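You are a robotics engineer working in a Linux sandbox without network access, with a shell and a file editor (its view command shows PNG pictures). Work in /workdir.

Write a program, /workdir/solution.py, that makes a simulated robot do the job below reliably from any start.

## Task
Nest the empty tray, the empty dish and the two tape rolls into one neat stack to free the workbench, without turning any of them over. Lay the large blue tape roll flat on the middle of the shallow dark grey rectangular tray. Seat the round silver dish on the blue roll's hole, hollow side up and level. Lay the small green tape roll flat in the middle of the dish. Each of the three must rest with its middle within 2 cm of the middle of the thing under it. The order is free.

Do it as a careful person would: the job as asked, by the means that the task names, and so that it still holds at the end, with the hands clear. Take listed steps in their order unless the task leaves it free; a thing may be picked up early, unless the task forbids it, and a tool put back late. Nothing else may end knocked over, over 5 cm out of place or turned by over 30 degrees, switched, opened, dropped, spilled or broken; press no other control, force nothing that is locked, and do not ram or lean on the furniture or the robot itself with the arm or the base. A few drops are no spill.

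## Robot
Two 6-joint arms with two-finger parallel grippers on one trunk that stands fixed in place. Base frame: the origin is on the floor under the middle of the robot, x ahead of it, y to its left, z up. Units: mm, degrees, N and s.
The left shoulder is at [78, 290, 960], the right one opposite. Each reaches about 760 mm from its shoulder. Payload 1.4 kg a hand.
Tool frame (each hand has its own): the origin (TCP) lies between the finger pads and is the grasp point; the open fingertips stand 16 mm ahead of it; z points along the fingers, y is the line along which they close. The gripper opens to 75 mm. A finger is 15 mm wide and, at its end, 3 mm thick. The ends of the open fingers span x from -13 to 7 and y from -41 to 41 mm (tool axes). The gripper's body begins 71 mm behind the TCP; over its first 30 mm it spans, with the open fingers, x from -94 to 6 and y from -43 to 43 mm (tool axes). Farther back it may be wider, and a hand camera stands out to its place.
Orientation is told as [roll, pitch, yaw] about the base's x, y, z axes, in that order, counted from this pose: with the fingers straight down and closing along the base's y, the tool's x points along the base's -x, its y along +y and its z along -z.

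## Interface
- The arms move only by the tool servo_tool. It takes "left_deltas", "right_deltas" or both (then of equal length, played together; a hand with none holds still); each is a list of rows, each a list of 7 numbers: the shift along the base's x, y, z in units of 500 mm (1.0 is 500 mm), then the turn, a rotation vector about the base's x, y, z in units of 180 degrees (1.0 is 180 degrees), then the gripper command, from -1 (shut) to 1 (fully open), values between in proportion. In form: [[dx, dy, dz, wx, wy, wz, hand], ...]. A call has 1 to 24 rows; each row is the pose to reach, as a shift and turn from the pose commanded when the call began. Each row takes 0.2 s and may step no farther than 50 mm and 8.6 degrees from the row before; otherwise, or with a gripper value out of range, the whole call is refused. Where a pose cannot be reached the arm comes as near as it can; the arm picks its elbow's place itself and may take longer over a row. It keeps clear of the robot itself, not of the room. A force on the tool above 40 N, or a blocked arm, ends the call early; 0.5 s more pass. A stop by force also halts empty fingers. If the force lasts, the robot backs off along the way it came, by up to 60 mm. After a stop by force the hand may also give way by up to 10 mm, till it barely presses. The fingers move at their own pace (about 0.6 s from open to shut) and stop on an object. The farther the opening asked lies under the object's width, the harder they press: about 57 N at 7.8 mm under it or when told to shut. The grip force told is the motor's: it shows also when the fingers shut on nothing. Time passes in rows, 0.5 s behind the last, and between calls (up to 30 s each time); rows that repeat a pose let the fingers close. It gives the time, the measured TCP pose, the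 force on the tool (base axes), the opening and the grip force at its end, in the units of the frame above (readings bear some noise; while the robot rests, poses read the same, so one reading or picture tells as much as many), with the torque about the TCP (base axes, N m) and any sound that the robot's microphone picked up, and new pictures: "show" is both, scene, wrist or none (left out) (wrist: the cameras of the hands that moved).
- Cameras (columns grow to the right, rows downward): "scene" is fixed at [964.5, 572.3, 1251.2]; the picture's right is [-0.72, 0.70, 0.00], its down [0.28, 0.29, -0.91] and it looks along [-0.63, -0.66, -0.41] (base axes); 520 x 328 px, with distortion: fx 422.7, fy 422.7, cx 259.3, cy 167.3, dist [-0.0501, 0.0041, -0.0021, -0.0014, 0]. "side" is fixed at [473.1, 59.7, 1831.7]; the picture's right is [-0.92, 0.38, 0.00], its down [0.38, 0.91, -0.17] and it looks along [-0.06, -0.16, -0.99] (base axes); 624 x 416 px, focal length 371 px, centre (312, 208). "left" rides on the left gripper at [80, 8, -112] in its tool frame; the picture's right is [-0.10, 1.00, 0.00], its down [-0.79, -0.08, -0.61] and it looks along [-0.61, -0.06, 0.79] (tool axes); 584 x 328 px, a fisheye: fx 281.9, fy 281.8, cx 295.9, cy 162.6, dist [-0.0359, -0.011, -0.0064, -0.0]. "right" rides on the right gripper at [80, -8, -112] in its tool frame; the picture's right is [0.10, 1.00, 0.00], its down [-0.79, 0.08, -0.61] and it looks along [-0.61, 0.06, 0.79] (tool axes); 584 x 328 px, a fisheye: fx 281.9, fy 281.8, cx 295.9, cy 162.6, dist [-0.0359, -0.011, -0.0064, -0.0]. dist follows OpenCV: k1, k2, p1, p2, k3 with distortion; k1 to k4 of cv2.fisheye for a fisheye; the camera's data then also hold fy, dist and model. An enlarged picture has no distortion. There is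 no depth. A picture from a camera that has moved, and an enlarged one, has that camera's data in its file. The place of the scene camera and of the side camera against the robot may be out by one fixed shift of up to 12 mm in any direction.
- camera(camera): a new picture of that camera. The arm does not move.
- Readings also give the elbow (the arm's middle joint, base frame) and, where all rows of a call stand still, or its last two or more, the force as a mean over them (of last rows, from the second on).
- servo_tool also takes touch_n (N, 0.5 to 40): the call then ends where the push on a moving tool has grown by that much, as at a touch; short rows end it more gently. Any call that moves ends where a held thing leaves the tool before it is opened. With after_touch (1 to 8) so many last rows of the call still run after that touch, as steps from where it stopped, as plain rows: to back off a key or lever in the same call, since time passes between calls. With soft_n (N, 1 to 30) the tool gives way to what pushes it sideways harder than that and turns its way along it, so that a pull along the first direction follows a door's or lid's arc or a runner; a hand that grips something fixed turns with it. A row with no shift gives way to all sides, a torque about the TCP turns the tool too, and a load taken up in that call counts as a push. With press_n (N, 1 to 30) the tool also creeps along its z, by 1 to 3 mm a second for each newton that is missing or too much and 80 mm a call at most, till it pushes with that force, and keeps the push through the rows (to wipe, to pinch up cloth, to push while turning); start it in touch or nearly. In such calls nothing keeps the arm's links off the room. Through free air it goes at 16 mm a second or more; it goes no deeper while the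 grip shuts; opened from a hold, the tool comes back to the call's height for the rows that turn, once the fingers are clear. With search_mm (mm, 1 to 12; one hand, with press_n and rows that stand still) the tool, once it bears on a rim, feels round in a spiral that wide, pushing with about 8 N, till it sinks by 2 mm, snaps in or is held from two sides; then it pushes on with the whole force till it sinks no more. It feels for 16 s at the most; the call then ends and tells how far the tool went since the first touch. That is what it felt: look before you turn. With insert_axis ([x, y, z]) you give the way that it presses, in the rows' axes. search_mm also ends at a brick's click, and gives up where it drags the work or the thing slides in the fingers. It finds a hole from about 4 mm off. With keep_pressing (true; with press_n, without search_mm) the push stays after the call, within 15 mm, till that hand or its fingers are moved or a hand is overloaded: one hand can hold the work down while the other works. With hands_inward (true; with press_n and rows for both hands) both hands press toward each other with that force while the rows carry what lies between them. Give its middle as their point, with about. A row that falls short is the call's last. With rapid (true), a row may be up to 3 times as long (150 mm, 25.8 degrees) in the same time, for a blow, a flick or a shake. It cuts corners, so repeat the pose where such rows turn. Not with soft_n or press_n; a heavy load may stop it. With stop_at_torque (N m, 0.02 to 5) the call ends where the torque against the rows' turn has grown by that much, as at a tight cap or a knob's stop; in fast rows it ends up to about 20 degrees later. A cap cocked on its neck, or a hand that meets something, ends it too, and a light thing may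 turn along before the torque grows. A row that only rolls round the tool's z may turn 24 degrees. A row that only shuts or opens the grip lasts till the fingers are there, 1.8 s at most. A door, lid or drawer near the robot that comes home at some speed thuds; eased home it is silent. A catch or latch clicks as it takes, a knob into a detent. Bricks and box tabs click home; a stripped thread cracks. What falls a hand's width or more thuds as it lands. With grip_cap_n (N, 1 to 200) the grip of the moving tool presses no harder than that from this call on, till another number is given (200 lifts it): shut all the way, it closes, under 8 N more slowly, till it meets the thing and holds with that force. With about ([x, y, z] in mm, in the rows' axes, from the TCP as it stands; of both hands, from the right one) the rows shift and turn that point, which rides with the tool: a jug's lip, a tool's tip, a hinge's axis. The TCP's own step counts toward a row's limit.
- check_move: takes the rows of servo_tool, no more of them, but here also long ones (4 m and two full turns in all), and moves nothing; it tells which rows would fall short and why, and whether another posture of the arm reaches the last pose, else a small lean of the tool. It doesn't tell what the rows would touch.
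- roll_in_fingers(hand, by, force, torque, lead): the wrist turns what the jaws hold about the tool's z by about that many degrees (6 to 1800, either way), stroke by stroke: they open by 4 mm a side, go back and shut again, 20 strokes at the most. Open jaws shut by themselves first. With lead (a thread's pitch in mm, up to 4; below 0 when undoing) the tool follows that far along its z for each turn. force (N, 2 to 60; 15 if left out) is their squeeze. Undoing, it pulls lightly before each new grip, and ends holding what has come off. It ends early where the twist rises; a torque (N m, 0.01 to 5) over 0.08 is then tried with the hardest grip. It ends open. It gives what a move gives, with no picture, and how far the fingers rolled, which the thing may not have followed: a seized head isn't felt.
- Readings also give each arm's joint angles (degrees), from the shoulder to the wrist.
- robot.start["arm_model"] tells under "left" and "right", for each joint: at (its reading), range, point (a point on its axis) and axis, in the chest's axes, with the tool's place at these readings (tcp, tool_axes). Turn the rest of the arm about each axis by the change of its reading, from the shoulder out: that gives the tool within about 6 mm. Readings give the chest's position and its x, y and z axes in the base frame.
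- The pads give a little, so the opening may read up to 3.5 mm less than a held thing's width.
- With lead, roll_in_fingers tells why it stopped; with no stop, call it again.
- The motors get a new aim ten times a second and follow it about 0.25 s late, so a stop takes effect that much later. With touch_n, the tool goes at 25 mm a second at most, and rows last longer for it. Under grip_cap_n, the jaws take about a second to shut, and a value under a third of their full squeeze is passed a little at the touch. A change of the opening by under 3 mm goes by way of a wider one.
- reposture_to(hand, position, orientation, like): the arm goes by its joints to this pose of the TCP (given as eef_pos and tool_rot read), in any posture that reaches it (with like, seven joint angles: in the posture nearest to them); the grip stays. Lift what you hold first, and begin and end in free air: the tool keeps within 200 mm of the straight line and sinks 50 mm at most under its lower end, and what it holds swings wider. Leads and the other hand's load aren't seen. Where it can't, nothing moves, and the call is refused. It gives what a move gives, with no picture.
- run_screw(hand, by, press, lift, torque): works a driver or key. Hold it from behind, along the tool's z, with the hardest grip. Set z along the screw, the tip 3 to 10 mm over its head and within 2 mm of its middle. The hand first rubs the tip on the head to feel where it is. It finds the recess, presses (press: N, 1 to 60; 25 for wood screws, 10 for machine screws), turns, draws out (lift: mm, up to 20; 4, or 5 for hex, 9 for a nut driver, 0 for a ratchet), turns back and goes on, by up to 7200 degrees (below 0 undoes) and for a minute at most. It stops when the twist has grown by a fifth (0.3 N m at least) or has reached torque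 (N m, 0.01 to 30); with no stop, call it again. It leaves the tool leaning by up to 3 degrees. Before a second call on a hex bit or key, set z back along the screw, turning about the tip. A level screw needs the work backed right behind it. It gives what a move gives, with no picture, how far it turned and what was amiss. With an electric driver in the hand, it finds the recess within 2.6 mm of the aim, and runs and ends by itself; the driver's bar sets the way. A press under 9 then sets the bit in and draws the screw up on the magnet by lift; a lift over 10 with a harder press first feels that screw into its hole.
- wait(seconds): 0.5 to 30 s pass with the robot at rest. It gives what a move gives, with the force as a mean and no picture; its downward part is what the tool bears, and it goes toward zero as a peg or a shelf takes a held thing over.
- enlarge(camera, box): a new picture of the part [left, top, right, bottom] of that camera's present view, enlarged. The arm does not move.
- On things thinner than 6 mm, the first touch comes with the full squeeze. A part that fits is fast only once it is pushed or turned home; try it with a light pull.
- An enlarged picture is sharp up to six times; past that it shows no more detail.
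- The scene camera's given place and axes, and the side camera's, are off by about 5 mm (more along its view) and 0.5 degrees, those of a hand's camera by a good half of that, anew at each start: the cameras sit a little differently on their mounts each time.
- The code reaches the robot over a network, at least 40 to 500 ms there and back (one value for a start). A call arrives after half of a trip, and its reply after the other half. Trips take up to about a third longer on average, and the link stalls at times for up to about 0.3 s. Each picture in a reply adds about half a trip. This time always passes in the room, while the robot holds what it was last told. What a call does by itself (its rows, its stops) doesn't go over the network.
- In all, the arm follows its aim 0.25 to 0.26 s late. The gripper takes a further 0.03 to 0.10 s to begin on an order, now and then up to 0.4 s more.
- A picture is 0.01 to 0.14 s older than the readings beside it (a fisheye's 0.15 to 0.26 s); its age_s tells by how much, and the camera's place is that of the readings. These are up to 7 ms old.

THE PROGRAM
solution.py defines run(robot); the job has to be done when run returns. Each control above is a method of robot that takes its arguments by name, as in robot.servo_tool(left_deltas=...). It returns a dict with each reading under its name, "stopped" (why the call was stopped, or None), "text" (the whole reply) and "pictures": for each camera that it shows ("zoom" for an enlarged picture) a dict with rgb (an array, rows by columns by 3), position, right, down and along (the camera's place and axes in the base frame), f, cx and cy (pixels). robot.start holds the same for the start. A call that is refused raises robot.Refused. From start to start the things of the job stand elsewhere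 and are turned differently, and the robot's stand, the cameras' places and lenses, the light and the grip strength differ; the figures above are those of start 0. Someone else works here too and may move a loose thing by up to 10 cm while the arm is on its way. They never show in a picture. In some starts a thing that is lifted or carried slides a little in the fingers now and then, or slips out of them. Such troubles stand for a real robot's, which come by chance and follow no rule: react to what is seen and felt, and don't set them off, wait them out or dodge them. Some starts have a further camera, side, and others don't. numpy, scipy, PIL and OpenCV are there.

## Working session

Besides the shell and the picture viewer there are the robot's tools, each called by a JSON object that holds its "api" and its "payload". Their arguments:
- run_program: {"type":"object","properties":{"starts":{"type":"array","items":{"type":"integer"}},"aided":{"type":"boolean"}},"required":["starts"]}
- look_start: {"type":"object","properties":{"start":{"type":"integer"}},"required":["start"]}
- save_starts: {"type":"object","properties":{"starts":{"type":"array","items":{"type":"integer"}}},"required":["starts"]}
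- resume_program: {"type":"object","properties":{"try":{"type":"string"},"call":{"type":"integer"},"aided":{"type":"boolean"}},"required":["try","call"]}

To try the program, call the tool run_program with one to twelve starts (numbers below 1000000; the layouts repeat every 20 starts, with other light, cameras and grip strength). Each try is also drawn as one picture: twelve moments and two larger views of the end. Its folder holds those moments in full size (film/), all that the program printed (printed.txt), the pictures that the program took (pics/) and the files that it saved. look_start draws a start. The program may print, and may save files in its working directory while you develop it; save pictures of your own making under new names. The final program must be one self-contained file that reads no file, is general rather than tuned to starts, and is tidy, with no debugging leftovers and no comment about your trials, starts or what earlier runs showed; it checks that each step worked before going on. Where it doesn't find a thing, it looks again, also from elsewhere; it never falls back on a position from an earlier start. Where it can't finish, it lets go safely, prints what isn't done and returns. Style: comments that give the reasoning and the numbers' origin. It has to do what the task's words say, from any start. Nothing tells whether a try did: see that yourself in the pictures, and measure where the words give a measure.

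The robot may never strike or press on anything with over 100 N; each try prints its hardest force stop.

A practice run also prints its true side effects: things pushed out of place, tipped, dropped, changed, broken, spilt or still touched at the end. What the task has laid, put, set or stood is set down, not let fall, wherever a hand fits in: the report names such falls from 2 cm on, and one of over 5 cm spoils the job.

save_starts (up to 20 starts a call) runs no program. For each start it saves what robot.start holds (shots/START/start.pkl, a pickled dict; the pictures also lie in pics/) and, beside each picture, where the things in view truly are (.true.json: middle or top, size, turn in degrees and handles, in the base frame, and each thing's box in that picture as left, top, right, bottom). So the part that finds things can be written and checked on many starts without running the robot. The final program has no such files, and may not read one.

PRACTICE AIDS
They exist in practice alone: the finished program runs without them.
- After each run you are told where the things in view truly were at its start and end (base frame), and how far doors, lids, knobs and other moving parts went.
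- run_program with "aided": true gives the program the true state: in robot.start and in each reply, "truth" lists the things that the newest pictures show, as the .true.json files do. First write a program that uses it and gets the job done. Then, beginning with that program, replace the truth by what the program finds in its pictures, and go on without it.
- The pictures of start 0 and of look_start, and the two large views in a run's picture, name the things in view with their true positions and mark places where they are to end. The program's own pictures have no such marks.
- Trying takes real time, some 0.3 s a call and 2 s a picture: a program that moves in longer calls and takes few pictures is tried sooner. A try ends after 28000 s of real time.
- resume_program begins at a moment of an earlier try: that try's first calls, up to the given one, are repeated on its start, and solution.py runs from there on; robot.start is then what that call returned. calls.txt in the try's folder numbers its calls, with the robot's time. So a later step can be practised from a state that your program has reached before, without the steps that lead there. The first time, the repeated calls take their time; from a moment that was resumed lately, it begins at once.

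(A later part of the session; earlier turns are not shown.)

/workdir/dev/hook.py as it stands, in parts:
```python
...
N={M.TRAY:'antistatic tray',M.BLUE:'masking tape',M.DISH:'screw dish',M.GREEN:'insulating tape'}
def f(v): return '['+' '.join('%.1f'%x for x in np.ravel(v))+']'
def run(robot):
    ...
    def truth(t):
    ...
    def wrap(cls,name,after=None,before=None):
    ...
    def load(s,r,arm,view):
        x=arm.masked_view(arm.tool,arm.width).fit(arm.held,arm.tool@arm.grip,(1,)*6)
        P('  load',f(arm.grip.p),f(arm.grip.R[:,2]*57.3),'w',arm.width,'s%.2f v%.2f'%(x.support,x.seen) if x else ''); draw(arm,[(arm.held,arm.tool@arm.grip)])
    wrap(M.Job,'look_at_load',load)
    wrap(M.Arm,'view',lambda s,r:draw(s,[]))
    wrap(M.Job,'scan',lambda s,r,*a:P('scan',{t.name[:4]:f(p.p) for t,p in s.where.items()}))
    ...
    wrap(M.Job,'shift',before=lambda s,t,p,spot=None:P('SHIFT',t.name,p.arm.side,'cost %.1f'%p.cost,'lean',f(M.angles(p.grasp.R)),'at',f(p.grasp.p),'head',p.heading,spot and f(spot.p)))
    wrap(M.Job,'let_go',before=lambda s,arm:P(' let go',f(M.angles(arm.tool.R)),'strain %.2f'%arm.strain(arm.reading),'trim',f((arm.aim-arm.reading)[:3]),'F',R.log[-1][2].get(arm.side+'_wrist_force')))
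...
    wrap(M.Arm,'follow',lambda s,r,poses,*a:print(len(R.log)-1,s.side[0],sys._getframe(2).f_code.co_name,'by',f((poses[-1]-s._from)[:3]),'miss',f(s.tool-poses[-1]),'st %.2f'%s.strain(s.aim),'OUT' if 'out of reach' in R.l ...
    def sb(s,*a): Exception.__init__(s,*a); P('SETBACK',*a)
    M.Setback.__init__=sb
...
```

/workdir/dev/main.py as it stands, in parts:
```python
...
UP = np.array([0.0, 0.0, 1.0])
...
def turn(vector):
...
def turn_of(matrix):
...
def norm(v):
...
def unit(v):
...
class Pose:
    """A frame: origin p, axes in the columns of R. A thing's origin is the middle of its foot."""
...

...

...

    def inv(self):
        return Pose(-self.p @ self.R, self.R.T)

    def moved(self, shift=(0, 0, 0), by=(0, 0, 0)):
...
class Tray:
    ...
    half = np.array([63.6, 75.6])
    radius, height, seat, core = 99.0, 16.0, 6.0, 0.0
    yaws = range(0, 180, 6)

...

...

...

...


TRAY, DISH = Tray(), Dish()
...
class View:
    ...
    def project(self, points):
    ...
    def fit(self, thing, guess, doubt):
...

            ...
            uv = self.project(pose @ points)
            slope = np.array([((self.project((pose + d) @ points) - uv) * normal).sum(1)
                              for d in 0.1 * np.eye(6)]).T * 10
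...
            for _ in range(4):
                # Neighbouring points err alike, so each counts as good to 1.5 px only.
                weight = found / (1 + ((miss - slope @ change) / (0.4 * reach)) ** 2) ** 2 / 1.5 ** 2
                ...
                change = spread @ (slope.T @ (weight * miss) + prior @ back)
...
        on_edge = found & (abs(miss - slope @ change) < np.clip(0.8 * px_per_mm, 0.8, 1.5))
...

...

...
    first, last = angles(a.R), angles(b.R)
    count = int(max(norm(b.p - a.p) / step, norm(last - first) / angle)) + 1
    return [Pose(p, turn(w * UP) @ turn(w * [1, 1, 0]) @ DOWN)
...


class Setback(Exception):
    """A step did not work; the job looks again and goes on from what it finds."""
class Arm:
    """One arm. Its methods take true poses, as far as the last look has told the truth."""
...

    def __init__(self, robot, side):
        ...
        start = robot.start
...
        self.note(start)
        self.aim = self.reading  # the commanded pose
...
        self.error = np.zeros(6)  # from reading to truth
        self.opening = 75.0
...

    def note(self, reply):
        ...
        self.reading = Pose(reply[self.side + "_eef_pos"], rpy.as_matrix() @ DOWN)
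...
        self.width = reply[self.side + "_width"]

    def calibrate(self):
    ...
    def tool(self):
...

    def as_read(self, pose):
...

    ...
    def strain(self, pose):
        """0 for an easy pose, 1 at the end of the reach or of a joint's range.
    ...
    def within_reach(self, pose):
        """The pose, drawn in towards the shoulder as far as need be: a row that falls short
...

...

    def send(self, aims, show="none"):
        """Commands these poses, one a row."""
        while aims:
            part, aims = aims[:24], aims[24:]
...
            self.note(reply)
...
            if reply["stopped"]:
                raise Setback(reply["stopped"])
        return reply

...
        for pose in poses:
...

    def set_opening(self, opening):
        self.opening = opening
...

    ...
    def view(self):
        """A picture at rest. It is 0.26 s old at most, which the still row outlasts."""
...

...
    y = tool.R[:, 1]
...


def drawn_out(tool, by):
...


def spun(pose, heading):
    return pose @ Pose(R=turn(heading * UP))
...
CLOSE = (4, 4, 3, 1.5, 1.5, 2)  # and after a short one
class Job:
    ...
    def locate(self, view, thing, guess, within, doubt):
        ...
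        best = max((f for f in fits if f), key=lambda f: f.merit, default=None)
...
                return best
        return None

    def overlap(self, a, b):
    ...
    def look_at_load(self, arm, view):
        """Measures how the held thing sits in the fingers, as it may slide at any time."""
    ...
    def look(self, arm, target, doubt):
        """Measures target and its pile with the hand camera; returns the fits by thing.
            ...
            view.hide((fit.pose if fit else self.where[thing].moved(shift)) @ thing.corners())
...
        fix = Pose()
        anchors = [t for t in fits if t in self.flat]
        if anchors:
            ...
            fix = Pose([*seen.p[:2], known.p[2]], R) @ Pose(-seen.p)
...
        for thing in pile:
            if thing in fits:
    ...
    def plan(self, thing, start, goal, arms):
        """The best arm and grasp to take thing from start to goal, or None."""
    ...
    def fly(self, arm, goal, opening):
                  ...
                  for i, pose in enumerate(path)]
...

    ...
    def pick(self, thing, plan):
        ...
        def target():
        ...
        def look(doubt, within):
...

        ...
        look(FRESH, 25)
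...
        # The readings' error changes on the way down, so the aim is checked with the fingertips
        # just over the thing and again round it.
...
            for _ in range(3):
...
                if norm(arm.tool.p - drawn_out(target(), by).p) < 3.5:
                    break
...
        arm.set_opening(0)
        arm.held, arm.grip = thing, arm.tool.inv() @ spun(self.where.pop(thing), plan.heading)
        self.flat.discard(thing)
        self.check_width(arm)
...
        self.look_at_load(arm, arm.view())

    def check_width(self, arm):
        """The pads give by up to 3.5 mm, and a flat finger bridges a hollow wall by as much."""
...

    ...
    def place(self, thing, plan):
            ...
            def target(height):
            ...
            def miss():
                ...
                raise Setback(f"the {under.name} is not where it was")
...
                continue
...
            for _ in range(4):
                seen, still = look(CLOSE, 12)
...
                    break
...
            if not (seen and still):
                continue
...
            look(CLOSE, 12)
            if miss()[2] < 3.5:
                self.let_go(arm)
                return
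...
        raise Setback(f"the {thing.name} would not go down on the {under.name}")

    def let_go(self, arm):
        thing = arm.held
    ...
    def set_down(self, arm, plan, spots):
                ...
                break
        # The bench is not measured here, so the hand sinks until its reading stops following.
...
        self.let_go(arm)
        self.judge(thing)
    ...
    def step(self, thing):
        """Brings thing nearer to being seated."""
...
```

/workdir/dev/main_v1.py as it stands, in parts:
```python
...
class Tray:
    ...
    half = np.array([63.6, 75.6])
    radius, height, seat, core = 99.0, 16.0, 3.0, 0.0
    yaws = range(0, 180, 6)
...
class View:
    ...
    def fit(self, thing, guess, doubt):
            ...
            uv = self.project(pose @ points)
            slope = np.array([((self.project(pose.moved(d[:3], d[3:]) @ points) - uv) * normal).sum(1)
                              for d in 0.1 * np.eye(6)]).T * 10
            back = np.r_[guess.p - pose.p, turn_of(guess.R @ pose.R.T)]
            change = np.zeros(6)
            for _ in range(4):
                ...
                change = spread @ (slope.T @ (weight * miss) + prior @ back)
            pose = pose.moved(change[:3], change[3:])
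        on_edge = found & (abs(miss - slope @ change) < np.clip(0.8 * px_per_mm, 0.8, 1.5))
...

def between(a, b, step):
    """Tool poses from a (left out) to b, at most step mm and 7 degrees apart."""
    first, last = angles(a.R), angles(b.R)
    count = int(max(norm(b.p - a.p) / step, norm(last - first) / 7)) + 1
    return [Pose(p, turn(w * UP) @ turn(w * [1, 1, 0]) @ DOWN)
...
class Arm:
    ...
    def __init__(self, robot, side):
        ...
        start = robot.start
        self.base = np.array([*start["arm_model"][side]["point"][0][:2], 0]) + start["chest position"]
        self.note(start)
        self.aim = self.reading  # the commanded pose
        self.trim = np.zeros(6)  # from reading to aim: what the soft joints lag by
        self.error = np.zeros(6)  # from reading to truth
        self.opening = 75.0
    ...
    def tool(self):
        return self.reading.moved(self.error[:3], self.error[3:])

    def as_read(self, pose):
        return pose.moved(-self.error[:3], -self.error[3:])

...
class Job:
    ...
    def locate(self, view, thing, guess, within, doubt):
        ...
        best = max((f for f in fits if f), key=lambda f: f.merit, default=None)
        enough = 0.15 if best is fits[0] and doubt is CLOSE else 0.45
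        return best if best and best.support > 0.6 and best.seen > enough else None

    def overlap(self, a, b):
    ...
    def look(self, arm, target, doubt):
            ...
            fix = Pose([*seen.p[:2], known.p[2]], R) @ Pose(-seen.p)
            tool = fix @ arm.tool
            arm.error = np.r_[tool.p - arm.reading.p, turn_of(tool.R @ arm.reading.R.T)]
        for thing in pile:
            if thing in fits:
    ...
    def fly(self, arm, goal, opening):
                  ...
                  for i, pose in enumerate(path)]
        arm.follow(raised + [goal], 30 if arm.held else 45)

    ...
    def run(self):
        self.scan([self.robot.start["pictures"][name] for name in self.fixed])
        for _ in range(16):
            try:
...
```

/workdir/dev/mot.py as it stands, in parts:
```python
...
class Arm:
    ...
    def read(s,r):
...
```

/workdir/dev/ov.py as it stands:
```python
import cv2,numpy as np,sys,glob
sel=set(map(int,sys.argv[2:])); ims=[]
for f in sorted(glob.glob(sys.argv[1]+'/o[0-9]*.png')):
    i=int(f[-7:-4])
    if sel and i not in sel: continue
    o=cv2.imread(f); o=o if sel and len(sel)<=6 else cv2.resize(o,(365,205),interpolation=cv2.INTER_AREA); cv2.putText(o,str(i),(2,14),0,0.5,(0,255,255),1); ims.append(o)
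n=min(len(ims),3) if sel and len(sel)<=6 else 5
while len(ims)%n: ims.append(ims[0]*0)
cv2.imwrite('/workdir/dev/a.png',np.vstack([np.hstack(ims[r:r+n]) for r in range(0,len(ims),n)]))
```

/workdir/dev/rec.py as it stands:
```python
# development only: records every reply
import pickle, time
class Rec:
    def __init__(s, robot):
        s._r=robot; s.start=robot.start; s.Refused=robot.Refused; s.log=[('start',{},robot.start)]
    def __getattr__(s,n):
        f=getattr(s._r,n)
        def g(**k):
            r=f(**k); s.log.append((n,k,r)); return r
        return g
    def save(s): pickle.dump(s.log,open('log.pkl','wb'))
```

```bash
cd /workdir/dev && cp main.py main_v1.py && python3 - <<'E'
import re
s=open('main.py').read()
def rep(a,b,n=1):
    global s
    assert s.count(a)>=1,a
    if n==1: assert s.count(a)==1,a
    s=s.replace(a,b)
def cut(a,b,new):
    global s
    i=s.index(a); j=s.index(b,i); s=s[:i]+new+s[j:]
rep("99.0, 16.0, 3.0, 0.0","99.0, 16.0, 6.0, 0.0")
rep('''    def inv(self):''','''    def __sub__(self, other):
        """The shift and the turn that lead here from other."""
        return np.r_[self.p - other.p, turn_of(self.R @ other.R.T)]

    def __add__(self, change):
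        return self.moved(change[:3], change[3:])

    def inv(self):''')
rep("self.project(pose.moved(d[:3], d[3:]) @ points)","self.project((pose + d) @ points)")
rep('''            back = np.r_[guess.p - pose.p, turn_of(guess.R @ pose.R.T)]
            change = np.zeros(6)''','''            back, change = guess - pose, np.zeros(6)''')
rep("pose = pose.moved(change[:3], change[3:])","pose = pose + change")
rep('''    """One arm. Its methods take true poses, as far as the last look has told the truth."""
''','''    """One arm. Its methods take true poses, as far as the last look has told the truth."""
    # Friction keeps each joint this many degrees behind its command, measured from the
    # joint readings after moves either way. At the shoulder that is 7 mm at the tool.
    FRICTION = np.array([0.08, 0.8, 0, 0.38, 0.15, 0.2, 0.2])
''')
rep('''        self.base = np.array([*start["arm_model"][side]["point"][0][:2], 0]) + start["chest position"]
''','''        self.model = {key: np.array(value, float) for key, value in start["arm_model"][side].items()}
        self.base = self.model["point"][0] * [1, 1, 0] + start["chest position"]
''')
rep('''        self.trim = np.zeros(6)  # from reading to aim: what the soft joints lag by
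''','''        self.sag = 0 * self.FRICTION  # what the joints lag by besides friction
''')
rep('''        self.width = reply[self.side + "_width"]
''','''        self.joints = np.array(reply[self.side + "_joint angles"])
        self.width = reply[self.side + "_width"]
''')
rep("return self.reading.moved(self.error[:3], self.error[3:])","return self.reading + self.error")
rep("return pose.moved(-self.error[:3], -self.error[3:])","return pose + -self.error")
cut("    def send(self","    def set_opening",'''    def jacobian(self, joints):
        """The tool's shift and turn per degree of each joint, and its inverse, which is damped
        for the stretched arm."""
        link, axes, points = Pose(), [], []
        for axis, point, angle in zip(self.model["axis"], self.model["point"], joints - self.model["at"]):
            axes.append(link.R @ axis)
            points.append(link @ point)
            link = link @ Pose(point, turn(angle * axis)) @ Pose(-point)
        J = np.c_[np.radians(np.cross(axes, link @ self.model["tcp"] - points)), axes].T
        return J, np.linalg.solve(J.T @ J + 0.02 * np.eye(len(joints)), J.T)

    def send(self, aims, show="none"):
        """Commands these poses, one a row."""
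        while aims:
            part, aims = aims[:24], aims[24:]
            rows = [[*(aim - self.aim) / np.repeat((500, 180), 3), self.opening / 37.5 - 1] for aim in part]
            reply = self.robot.servo_tool(**{self.side + "_deltas": np.array(rows).tolist()}, show=show)
            self.note(reply)
            self.aim = self.reading if reply["stopped"] or "out of reach" in reply["text"] else part[-1]
            if reply["stopped"]:
                raise Setback(reply["stopped"])
        return reply

    def follow(self, poses, step=40):
        """Goes through these poses. Each joint is led by its friction, the way it is to turn."""
        path = [self.reading]
        for pose in poses:
            path += between(path[-1], self.as_read(pose), step)
        aims, joints = [self.aim], self.joints
        J, inverse = self.jacobian(joints)
        lag = inverse @ (self.aim - self.reading)
        rest = (self.aim - self.reading) - J @ lag
        for a, b in zip(path, path[1:]):
            way = inverse @ (b - a)
            lack = self.sag + np.sign(way) * self.FRICTION - lag
            # A missing lead is made up at once; one that has proved needful fades slowly.
            lag = lag + lack * (1 - np.exp(-abs(way) / np.where(lack * way > 0, 0.25, 2)))
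            joints = joints + way
            J, inverse = self.jacobian(joints)
            aims += between(aims[-1], self.within_reach(b + (J @ lag + rest)), 48, 8.4)
        before = self.joints
        self.send(aims[1:])
        turned = 1 - np.exp(-abs(self.joints - before))
        self.sag = self.sag + 0.3 * turned * np.clip(inverse @ (self.aim - self.reading) - lag, -0.6, 0.6)

    def settle(self, pose, tolerance):
        """Moves the command on by what is still missing."""
        for _ in range(4):
            if norm(self.tool.p - pose.p) <= tolerance:
                break
            self.follow([pose])
        if norm(self.tool.p - pose.p) > tolerance + 25:
            raise Setback(f"the {self.side} arm did not get where it was sent")

    def ease(self, goal, way, step=5):
        """Creeps to goal in the direction way and puts the drift right at each step. It gives
        up after three steps that gain nothing, when the soft arm presses with about 8 N."""
        left = [np.inf] * 3
        while True:
            left.append((goal.p - self.tool.p) @ way)
            if left[-1] < 1 or left[-4] - left[-1] < 1.5:
                return
            self.follow([goal.moved(-max(left[-1] - step, 0) * way)])

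''')
rep('''def between(a, b, step):
    """Tool poses from a (left out) to b, at most step mm and 7 degrees apart."""''','''def between(a, b, step, angle=7):
    """Tool poses from a (left out) to b, at most step mm and angle degrees apart."""''')
rep("norm(last - first) / 7)","norm(last - first) / angle)")
rep('''def drawn_out(tool, by):
    """The tool moved up within the plane of its fingers, so that they slide off a wall."""
    y = tool.R[:, 1]
    return tool.moved(by * unit(UP - (UP @ y) * y))
''','''def way_out(tool):
    """Up within the plane of the fingers, so that they slide off a wall."""
    y = tool.R[:, 1]
    return unit(UP - (UP @ y) * y)


def drawn_out(tool, by):
    return tool.moved(by * way_out(tool))
''')
rep('''            tool = fix @ arm.tool
            arm.error = np.r_[tool.p - arm.reading.p, turn_of(tool.R @ arm.reading.R.T)]
''','''            arm.error = fix @ arm.tool - arm.reading
''')
rep('''        enough = 0.15 if best is fits[0] and doubt is CLOSE else 0.45
        return best if best and best.support > 0.6 and best.seen > enough else None
''','''        if best and best.support > 0.6:  # less of the outline need show if it fits well or was expected
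            enough = 0.15 if best is fits[0] and doubt is CLOSE else 0.3 if best.support > 0.85 else 0.45
            if best.seen > enough:
                return best
        return None
''')
rep('''        fix = Pose()
        anchors =''','''        # The readings are off by 6 degrees or so; what seems to lean by much more does lean.
        self.flat -= {t for t in fits if t is not TRAY and fits[t].pose.tilt > 8}
        fix = Pose()
        anchors =''')
rep("arm.follow(raised + [goal], 30 if arm.held else 45)","arm.follow(raised + [goal], 30 if arm.held else 40)")
cut("        # The readings' error changes on the way down","    def check_width",'''        arm.follow([drawn_out(target(), grip.depth + 28)], 20)
        # The readings' error changes on the way down, so the aim is checked with the fingertips
        # just over the thing and again round it.
        for by in (grip.depth + 8, 0):
            arm.ease(drawn_out(target(), by), -way_out(target()), 12 if by else 8)
            for _ in range(3):
                look(CLOSE, 15)
                if norm(arm.tool.p - drawn_out(target(), by).p) < 3.5:
                    break
                arm.settle(drawn_out(target(), by), 2)
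        arm.set_opening(0)
        arm.held, arm.grip = thing, arm.tool.inv() @ spun(self.where.pop(thing), plan.heading)
        self.flat.discard(thing)
        self.check_width(arm)
        arm.follow([arm.tool.moved(24 * UP)], 10)
        self.look_at_load(arm, arm.view())

''')
cut("            for _ in range(4):\n                if not (seen and still)","    def let_go",'''            if not still:
                continue
            arm.follow([target(hover + 8)], 15)
            arm.ease(target(hover), -UP)
            for _ in range(4):
                seen, still = look(CLOSE, 12)
                if not (seen and still) or norm(miss()[:2]) < 3:
                    break
                arm.settle(target(hover), 2)
            if not (seen and still):
                continue
            arm.ease(target(-0.5), -UP, 4)
            look(CLOSE, 12)
            if miss()[2] < 3.5:
                self.let_go(arm)
                return
            arm.follow([arm.tool.moved(hover * UP)], 10)
        raise Setback(f"the {thing.name} would not go down on the {under.name}")

''')
cut("        # The bench is not measured here","        self.let_go(arm)\n        self.judge",'''        # The bench is not measured here, so the hand sinks until its reading stops following.
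        arm.ease(arm.tool.moved(-100 * UP), -UP)
        arm.follow([arm.tool.moved(UP)])
''')
open('main.py','w').write(s)
h=open('hook.py').read()
h=h.replace("'trim',f(arm.trim[:3])","'trim',f((arm.aim-arm.reading)[:3])")
h=h.replace("    def sb(s","""    mv=open('moves.txt','w')
    def fb(s,poses,*a): s._from=s.tool
    wrap(M.Arm,'follow',lambda s,r,poses,*a:print(len(R.log)-1,s.side[0],sys._getframe(2).f_code.co_name,'by',f((poses[-1]-s._from)[:3]),'miss',f(s.tool-poses[-1]),'st %.2f'%s.strain(s.aim),'OUT' if 'out of reach' in R.log[-1][2]['text'] else '',file=mv,flush=True),fb)
    def sb(s""")
open('hook.py','w').write(h)
E
grep -n "trim\|\.move(" main.py; sed -i 's/for _ in range(16):/for _ in range(6):/' main.py; python3 -c "import main"
```

```text
(no output)
```

{"api": "run_program", "payload": {"starts": [1], "aided": true}}

```text
start 1: the program ran to its end; ended at 164 s after 123 calls; force stops 0; side effects: none; picture: runs/007_start1/film.png
truly, at the start (base frame, mm): masking tape middle [564.0, -246.0, 792.0], turned -24.0 degrees; antistatic tray middle [530.0, -2.0, 788.0], turned -174.0 degrees; screw dish middle [418.0, 284.0, 794.0], turned -11.0 degrees; insulating tape middle [375.0, -156.0, 789.0], turned -130.0 degrees; six-pin plug middle [610.0, -490.0, 785.0], turned -90.0 degrees; spare eight-pin plug middle [608.0, -396.0, 785.0], turned -90.0 degrees; usb stick middle [605.0, -615.0, 784.0], turned -160.0 degrees; spare plug lead middle [641.0, -440.0, 784.0]; spare plug lead middle [646.0, -437.0, 782.0]; spare plug lead middle [648.0, -435.0, 782.0]
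truly, at the end (base frame, mm): masking tape middle [532.0, -1.0, 798.0], turned 17.0 degrees; antistatic tray middle [530.0, -2.0, 788.0], turned -174.0 degrees; screw dish middle [533.0, -6.0, 825.0], turned -2.0 degrees; insulating tape middle [531.0, -6.0, 826.0], turned -107.0 degrees; spare eight-pin plug middle [608.0, -396.0, 785.0], turned -90.0 degrees; six-pin plug middle [610.0, -490.0, 785.0], turned -90.0 degrees; wall plug middle [660.0, 420.0, 835.0], turned -90.0 degrees
truly, parts that move: spare plug latch turns from 0 (shut) to 14 (open) degrees: -0 at the start, -0 to -0 on the way, -0 at the end; six-pin plug latch turns from 0 (shut) to 14 (open) degrees: -0 at the start, -0 to -0 on the way, -0 at the end; power supply switch turns from -12 (shut) to 12 (open) degrees: -12 at the start, -12 to -12 on the way, -12 at the end; bench socket switch turns from -12 (shut) to 12 (open) degrees: -12 at the start, -12 to -12 on the way, -12 at the end
Looking again: the dish lies elsewhere than planned
The stack is complete.
```

```bash
cd /workdir && grep -v "  load" runs/007_start1/diag.txt | cut -c1-330; cat runs/007_start1/moves.txt | cut -c1-100 | head -64; python3 dev/ov.py runs/007_start1
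```

```text
0 scan {'tray': '[538.3 -5.6 780.0]', 'blue': '[572.0 -248.7 780.0]', 'dish': '[427.2 278.2 780.0]', 'gree': '[384.5 -160.1 780.0]'}
0 SHIFT blue roll right cost 0.5 lean [0.0 -30.0 0.0] at [-5.0 47.0 21.4] head 0 None
3  look r F err [1.0 -2.4 -0.7 2.7 1.2 -0.0] | blue [572.9 -246.0 780.0] t0.0 s0.98 v1.00 T[564.0 -246.0] z780 t0 
7  look r C err [0.9 -2.5 -1.1 2.9 1.0 0.0] | blue [569.7 -249.4 780.0] t0.0 s0.97 v0.90 T[564.0 -246.0] z780 t0 
12  look r C err [0.9 -2.6 -1.0 3.1 1.0 0.0] | blue [569.0 -248.8 780.0] t0.0 s0.98 v0.92 T[564.0 -246.0] z780 t0 
17  look r C err [0.8 -2.6 -1.3 2.9 0.8 0.0] | blue [568.9 -247.3 780.0] t0.0 s0.96 v0.86 T[564.0 -246.0] z780 t0 
22  look r F err [3.8 1.1 -1.8 1.4 2.1 -3.9] | tray [538.0 3.1 780.0] t0.0 s1.00 v0.43 T[530.0 -2.0] z780 t0 | HELD [535.3 -5.6 810.2] t2.7 T[529.0 -10.0] z806 t3
27  look r C err [4.0 1.0 -2.2 1.5 2.4 -3.9] | tray [538.3 4.0 780.0] t0.0 s1.00 v0.48 T[530.0 -2.0] z780 t0 | HELD [536.8 2.2 801.6] t0.4 T[530.0 -4.0] z800 t1
34  look r C err [4.0 1.0 -2.3 1.3 2.4 -3.8] | tray [538.1 3.8 780.0] t0.0 s1.00 v0.52 T[530.0 -2.0] z780 t0 | HELD [539.0 4.4 786.6] t0.3 T[532.0 -2.0] z786 t0
34  let go [0.7 -30.0 39.9] strain 0.11 trim [-1.6 -0.0 -7.7] F [4.0, 3.5, 3.7]
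39  look r F err [1.3 1.4 0.5 1.2 1.2 -4.1] | blue [537.4 0.8 789.9] t0.5 s0.89 v1.00 T[532.0 -2.0] z786 t0 | tray [537.9 0.6 780.0] t0.0 s1.00 v0.60 T[530.0 -2.0] z780 t0 
39 SHIFT dish left cost 0.7 lean [-31.1 -9.0 2.8] at [-3.6 60.8 25.7] head 16 None
42  look l F err [1.6 -2.9 10.9 2.4 1.4 0.0] | dish [412.5 286.8 780.0] t0.0 s0.68 v1.00 T[418.0 284.0] z780 t0 
46  look l C err [1.8 -3.0 9.1 2.6 1.6 -0.0] | dish [411.6 286.6 780.0] t0.0 s0.70 v0.82 T[418.0 284.0] z780 t0 
48  look l C err [1.9 -3.0 10.0 2.6 1.8 -0.0] | dish [413.1 285.2 780.0] t0.0 s0.67 v0.84 T[418.0 284.0] z780 t0 
57  look l C err [0.2 -1.6 5.2 -0.5 -1.9 0.0] | dish [426.9 268.7 780.0] t0.0 s0.91 v0.78 T[424.0 272.0] z780 t0 
57 SETBACK the dish lies elsewhere than planned
58 SHIFT dish left cost 0.7 lean [-31.1 -9.0 2.8] at [-3.6 60.8 25.7] head 16 None
60  look l F err [0.1 -1.6 4.7 -0.5 -2.0 0.0] | dish [427.4 270.0 780.0] t0.0 s0.80 v1.00 T[424.0 272.0] z780 t0 
64  look l C err [0.2 -1.4 4.2 -0.7 -1.9 0.0] | dish [426.7 268.7 780.0] t0.0 s0.81 v0.84 T[424.0 272.0] z780 t0 
68  look l C err [0.4 -1.4 5.3 -0.6 -1.6 0.0] | dish [427.6 267.5 780.0] t0.0 s0.77 v0.79 T[424.0 272.0] z780 t0 
74  look l F err [0.8 -1.6 0.4 -0.4 -1.2 0.0] | blue [535.7 -6.7 786.0] t0.0 s0.97 v0.49 T[532.0 -2.0] z786 t0 | tray [535.3 -7.1 778.1] t1.1 s1.00 v0.44 T[530.0 -2.0] z780 t0 | HELD [544.1 -24.0 822.0] t1.4 T[540.0 -19.0] z819 t2
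77  look l C err [2.5 0.9 1.0 -1.9 -1.0 -1.6] | blue [537.6 -3.3 787.9] t1.5 s1.00 v0.17 T[532.0 -2.0] z786 t0 | tray [538.0 -5.6 780.0] t0.0 s0.85 v0.46 T[530.0 -2.0] z780 t0 | HELD [531.2 -3.1 816.7] t1.0 T[525.0 -2.0] z813 t2
80  look l C err [2.0 0.1 0.1 -1.1 -1.5 -1.6] | blue [536.4 -5.7 786.0] t0.0 s0.88 v0.26 T[532.0 -2.0] z786 t0 | tray [536.6 -8.3 779.4] t1.2 s0.83 v0.41 T[530.0 -2.0] z780 t0 | HELD [536.7 -2.9 817.7] t1.5 T[532.0 1.0] z814 t2
84  look l C err [2.2 -0.2 0.4 -0.7 -1.3 -1.6] | blue [537.3 -3.5 786.0] t0.0 s0.86 v0.23 T[532.0 -2.0] z786 t0 | tray [537.2 -5.0 779.3] t1.4 s0.96 v0.43 T[530.0 -2.0] z780 t0 | HELD [539.1 -8.3 810.7] t0.7 T[533.0 -6.0] z811 t1
84  let go [-28.4 -10.1 26.3] strain 0.00 trim [-1.0 -1.5 2.0] F [3.6, -1.8, 0.3]
89  look l F err [2.9 -1.6 0.8 -0.5 -0.8 0.2] | dish [537.2 -7.6 813.4] t0.7 s0.82 v0.95 T[533.0 -6.0] z811 t0 | tray [536.3 -4.4 780.0] t0.0 s1.00 v0.39 T[530.0 -2.0] z780 t0 
89 SHIFT green roll right cost 0.8 lean [0.0 -34.0 0.0] at [-5.7 0.0 20.1] head 0 None
92  look r F err [1.1 -0.1 -1.5 2.7 1.1 -4.1] | gree [377.7 -154.2 780.0] t0.0 s0.96 v1.00 T[375.0 -156.0] z780 t0 
96  look r C err [1.0 -0.1 -1.5 2.7 1.0 -4.1] | gree [377.6 -155.0 780.0] t0.0 s0.97 v1.00 T[375.0 -156.0] z780 t0 
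100  look r C err [1.0 -0.1 -1.8 2.7 0.9 -4.1] | gree [377.3 -154.8 780.0] t0.0 s0.92 v0.96 T[375.0 -156.0] z780 t0 
105  look r F err [2.2 0.2 -2.3 2.3 2.0 -4.1] | dish [539.0 -4.2 811.0] t0.0 s0.97 v0.93 T[533.0 -6.0] z811 t0 | HELD [598.3 -63.1 851.9] t1.0 T[592.0 -65.0] z851 t1
108  look r C err [2.4 0.3 -2.9 2.2 2.2 -4.1] | dish [537.2 -1.4 811.0] t0.0 s0.95 v0.62 T[533.0 -6.0] z811 t0 | blue [536.2 2.1 787.1] t0.6 s0.92 v0.23 T[532.0 -2.0] z786 t0 | tray [534.3 2.2 779.7] t0.4 s0.94 v0.32 T[530.0 -2.0] z780 t0 | HELD [538.0 -4.8 844.3] t0.4 T[533.0 -10.0] z844 t1
110  look r C err [2.3 0.3 -3.2 2.2 2.2 -4.1] | dish [537.1 -1.5 811.0] t0.0 s0.91 v0.63 T[533.0 -6.0] z811 t0 | blue [536.3 2.2 787.1] t0.5 s0.92 v0.23 T[532.0 -2.0] z786 t0 | tray [534.0 2.2 779.7] t0.4 s0.97 v0.32 T[530.0 -2.0] z780 t0 | HELD [536.8 -1.3 844.4] t0.2 T[531.0 -6.0] z844 t0
118  look r C err [2.6 0.5 -2.7 1.9 2.7 -4.1] | dish [538.0 -1.4 811.0] t0.0 s0.87 v0.55 T[533.0 -6.0] z811 t0 | blue [535.9 1.6 787.2] t0.6 s0.93 v0.27 T[532.0 -1.0] z786 t0 | tray [533.3 1.7 779.7] t1.0 s0.98 v0.45 T[530.0 -2.0] z780 t0 | HELD [536.6 -1.5 816.9] t0.8 T[531.0 -6.0] z817 t1
118  let go [0.2 -33.1 23.7] strain 0.00 trim [-0.5 -0.0 -7.7] F [-3.2, -3.0, 1.3]
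122  look r F err [1.0 1.2 -1.5 1.5 1.7 -4.1] | gree [536.6 -1.8 816.9] t1.1 s0.97 v1.00 T[531.0 -6.0] z817 t0 | dish [537.0 -2.5 811.0] t0.0 s0.79 v0.77 T[533.0 -6.0] z811 t0 | tray [536.2 1.9 777.6] t0.4 s1.00 v0.44 T[530.0 -2.0] z780 t0 
123 cpu 13
1 l fly by [-14.7 366.4 15.8] miss [0.6 1.2 -0.8 0.2 0.3 -0.1] st 0.52 
2 r fly by [303.0 334.6 -128.1] miss [-2.1 -1.0 -1.6 -0.3 0.6 -0.0] st 0.00 
4 r pick by [13.5 -53.1 17.1] miss [-1.1 0.3 -1.8 -0.1 0.0 -0.1] st 0.00 
5 r ease by [1.1 -0.3 -12.0] miss [-0.1 0.5 0.5 0.1 -0.4 0.1] st 0.00 
6 r ease by [0.1 -0.5 -6.7] miss [-2.3 -1.0 -3.6 -0.1 0.7 0.1] st 0.00 
8 r settle by [-0.7 -2.2 4.0] miss [0.6 0.1 -2.7 -0.1 0.1 0.0] st 0.00 
9 r settle by [-0.6 -0.1 2.7] miss [1.3 0.4 3.0 0.1 -0.5 0.0] st 0.00 
10 r settle by [-1.3 -0.4 -3.0] miss [0.0 -1.7 1.0 0.0 -0.1 -0.1] st 0.00 
11 r settle by [-0.0 1.7 -1.0] miss [-0.4 -0.9 1.0 0.0 -0.1 -0.0] st 0.00 
13 r ease by [-0.4 1.7 -8.0] miss [-1.2 -0.8 -0.1 0.1 0.1 0.1] st 0.00 
14 r ease by [1.2 0.8 -8.0] miss [-0.5 0.3 -1.1 -0.0 0.2 -0.2] st 0.00 
15 r ease by [0.5 -0.3 -8.0] miss [-0.1 0.0 -0.5 0.0 0.0 -0.2] st 0.00 
16 r ease by [0.1 -0.0 -3.4] miss [-1.1 -0.1 0.1 -0.0 -0.1 0.1] st 0.00 
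19 r pick by [0.0 0.0 24.0] miss [-1.4 0.0 -3.1 -0.0 0.6 0.2] st 0.00 
21 r fly by [-55.5 229.8 11.3] miss [-2.4 -0.8 -1.3 -0.1 0.6 -0.1] st 0.34 
23 r place by [-0.6 5.9 1.7] miss [-2.5 -3.1 -6.3 -0.8 1.3 0.0] st 0.19 
24 r ease by [2.5 3.1 -1.7] miss [-0.6 -0.4 3.5 0.1 0.0 0.1] st 0.15 
25 r ease by [0.6 0.4 -3.5] miss [1.4 1.5 1.2 0.3 -0.7 -0.0] st 0.15 
26 r ease by [-1.4 -1.5 -1.2] miss [-1.3 -0.8 -2.0 -0.2 0.2 0.0] st 0.18 
28 r ease by [1.4 1.8 -4.0] miss [-2.3 -2.4 -3.6 -0.5 0.9 0.1] st 0.16 
29 r ease by [2.3 2.4 -4.0] miss [0.4 0.1 0.5 0.0 0.2 0.1] st 0.12 
30 r ease by [-0.4 -0.1 -4.0] miss [0.0 0.8 -0.1 -0.1 -0.2 0.1] st 0.09 
31 r ease by [-0.0 -0.8 -1.0] miss [0.3 0.2 1.0 -0.1 -0.2 -0.0] st 0.09 
32 r ease by [-0.3 -0.2 -1.0] miss [0.7 -0.4 1.0 -0.1 -0.1 -0.1] st 0.09 
33 r ease by [-0.7 0.4 -1.0] miss [0.4 0.1 1.0 -0.0 -0.1 0.0] st 0.09 
36 r let_go by [0.3 -0.4 36.0] miss [2.9 2.9 1.5 0.5 -0.6 0.1] st 0.25 
37 r fly by [-4.3 -57.8 59.7] miss [2.4 2.5 14.0 0.8 -1.5 0.0] st 0.75 
38 r settle by [-2.4 -2.5 -14.0] miss [0.1 0.7 -0.8 -0.0 0.0 0.1] st 0.73 
40 r fly by [-252.4 -413.7 74.9] miss [-0.2 -1.5 -0.3 -0.6 -0.5 0.2] st 0.43 
41 l fly by [130.3 -38.1 -139.6] miss [-0.7 0.5 -0.9 0.1 0.4 0.4] st 0.00 
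43 l pick by [4.0 -24.3 -5.5] miss [-0.8 1.6 1.1 0.1 0.1 0.0] st 0.00 
44 l ease by [2.2 -6.6 -9.8] miss [-0.6 -0.1 -0.4 -0.1 0.1 -0.0] st 0.00 
45 l ease by [2.0 -4.8 -8.0] miss [-1.0 -0.2 -1.8 -0.3 0.4 -0.0] st 0.00 
47 l settle by [0.4 0.4 3.7] miss [-0.2 -0.4 0.1 0.1 -0.1 -0.1] st 0.00 
49 l ease by [2.6 -4.3 -6.4] miss [-2.3 0.4 -0.5 -0.1 0.4 0.0] st 0.00 
50 l ease by [3.4 -4.3 -6.3] miss [0.8 0.7 5.0 -0.5 0.0 0.5] st 0.00 
51 l ease by [-0.3 -2.4 -8.0] miss [1.6 -0.3 6.9 -1.2 -0.8 0.6] st 0.00 
52 l ease by [-1.2 -1.0 -9.0] miss [0.4 -3.0 1.3 -0.6 -0.1 -0.4] st 0.00 
53 l ease by [0.2 0.7 -5.3] miss [-1.6 -0.9 2.5 -0.4 0.6 0.1] st 0.00 
54 l ease by [1.6 0.9 -2.5] miss [-1.7 -0.9 2.4 -0.4 0.6 0.1] st 0.00 
55 l ease by [1.7 0.9 -2.4] miss [-1.6 -0.9 2.4 -0.4 0.6 0.2] st 0.00 
56 l ease by [1.6 0.9 -2.4] miss [-1.6 -0.9 2.3 -0.5 0.7 0.4] st 0.00 
58 l recover by [-4.5 16.7 24.5] miss [2.3 0.5 1.4 0.9 -0.8 -0.2] st 0.00 
59 l fly by [-5.2 24.1 10.6] miss [2.3 0.3 -1.1 0.1 -0.4 -0.3] st 0.00 
61 l pick by [16.5 -35.1 6.2] miss [-0.5 0.4 -0.2 0.1 0.1 0.1] st 0.00 
62 l ease by [2.2 -6.3 -10.0] miss [-0.6 -0.3 -1.2 -0.0 0.1 0.0] st 0.00 
63 l ease by [1.8 -3.7 -5.8] miss [-0.4 1.0 -1.0 -0.0 0.2 -0.0] st 0.00 
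65 l ease by [0.9 -6.4 -5.5] miss [-1.4 -0.0 -2.3 -0.3 0.2 0.0] st 0.00 
66 l ease by [2.8 -4.8 -6.1] miss [0.2 0.7 0.1 -0.1 -0.2 0.0] st 0.00 
67 l ease by [0.7 -4.1 -6.0] miss [0.2 0.1 -0.4 0.2 0.1 -0.0] st 0.00 
70 l pick by [0.0 0.0 24.0] miss [0.8 2.3 -2.7 0.9 0.1 0.1] st 0.00 
72 l fly by [108.8 -302.0 25.6] miss [-2.6 5.2 -6.4 0.9 1.1 0.1] st 0.00 
73 l settle by [2.6 -5.2 6.4] miss [-1.1 1.7 -1.8 0.5 0.7 0.2] st 0.00 
75 l place by [-8.9 17.6 4.0] miss [-4.7 2.9 -6.2 1.0 1.2 0.1] st 0.00 
76 l ease by [4.7 -2.9 -1.8] miss [-5.1 2.8 -2.6 0.7 0.8 0.1] st 0.00 
78 l settle by [4.6 -1.2 2.5] miss [-0.5 3.5 -3.7 0.5 0.0 0.4] st 0.00 
79 l settle by [0.5 -3.5 3.7] miss [-0.1 0.0 -0.5 0.2 -0.0 0.0] st 0.00 
81 l ease by [0.0 -2.2 -4.0] miss [-0.6 0.3 -0.5 0.4 0.3 0.1] st 0.00 
82 l ease by [0.6 -0.3 -3.6] miss [0.9 -0.9 1.4 0.0 -0.0 -0.1] st 0.00 
83 l ease by [-0.9 0.9 -1.4] miss [2.1 -1.3 0.4 -0.6 -0.5 0.1] st 0.00 
86 l let_go by [-6.2 14.3 29.1] miss [2.2 -2.5 3.8 -0.7 -0.7 -0.4] st 0.00 
87 l fly by [-1.7 -42.4 35.4] miss [2.9 -3.4 5.0 -0.7 -0.4 0.2] st 0.98 
88 l settle by [-2.9 3.4 -5.0] miss [0.3 -0.9 -1.6 -0.5 -0.2 -0.2] st 0.94 
90 l fly by [-256.4 419.1 77.0] miss [2.9 -0.8 1.2 0.8 -1.0 -0.2] st 0.51 
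```

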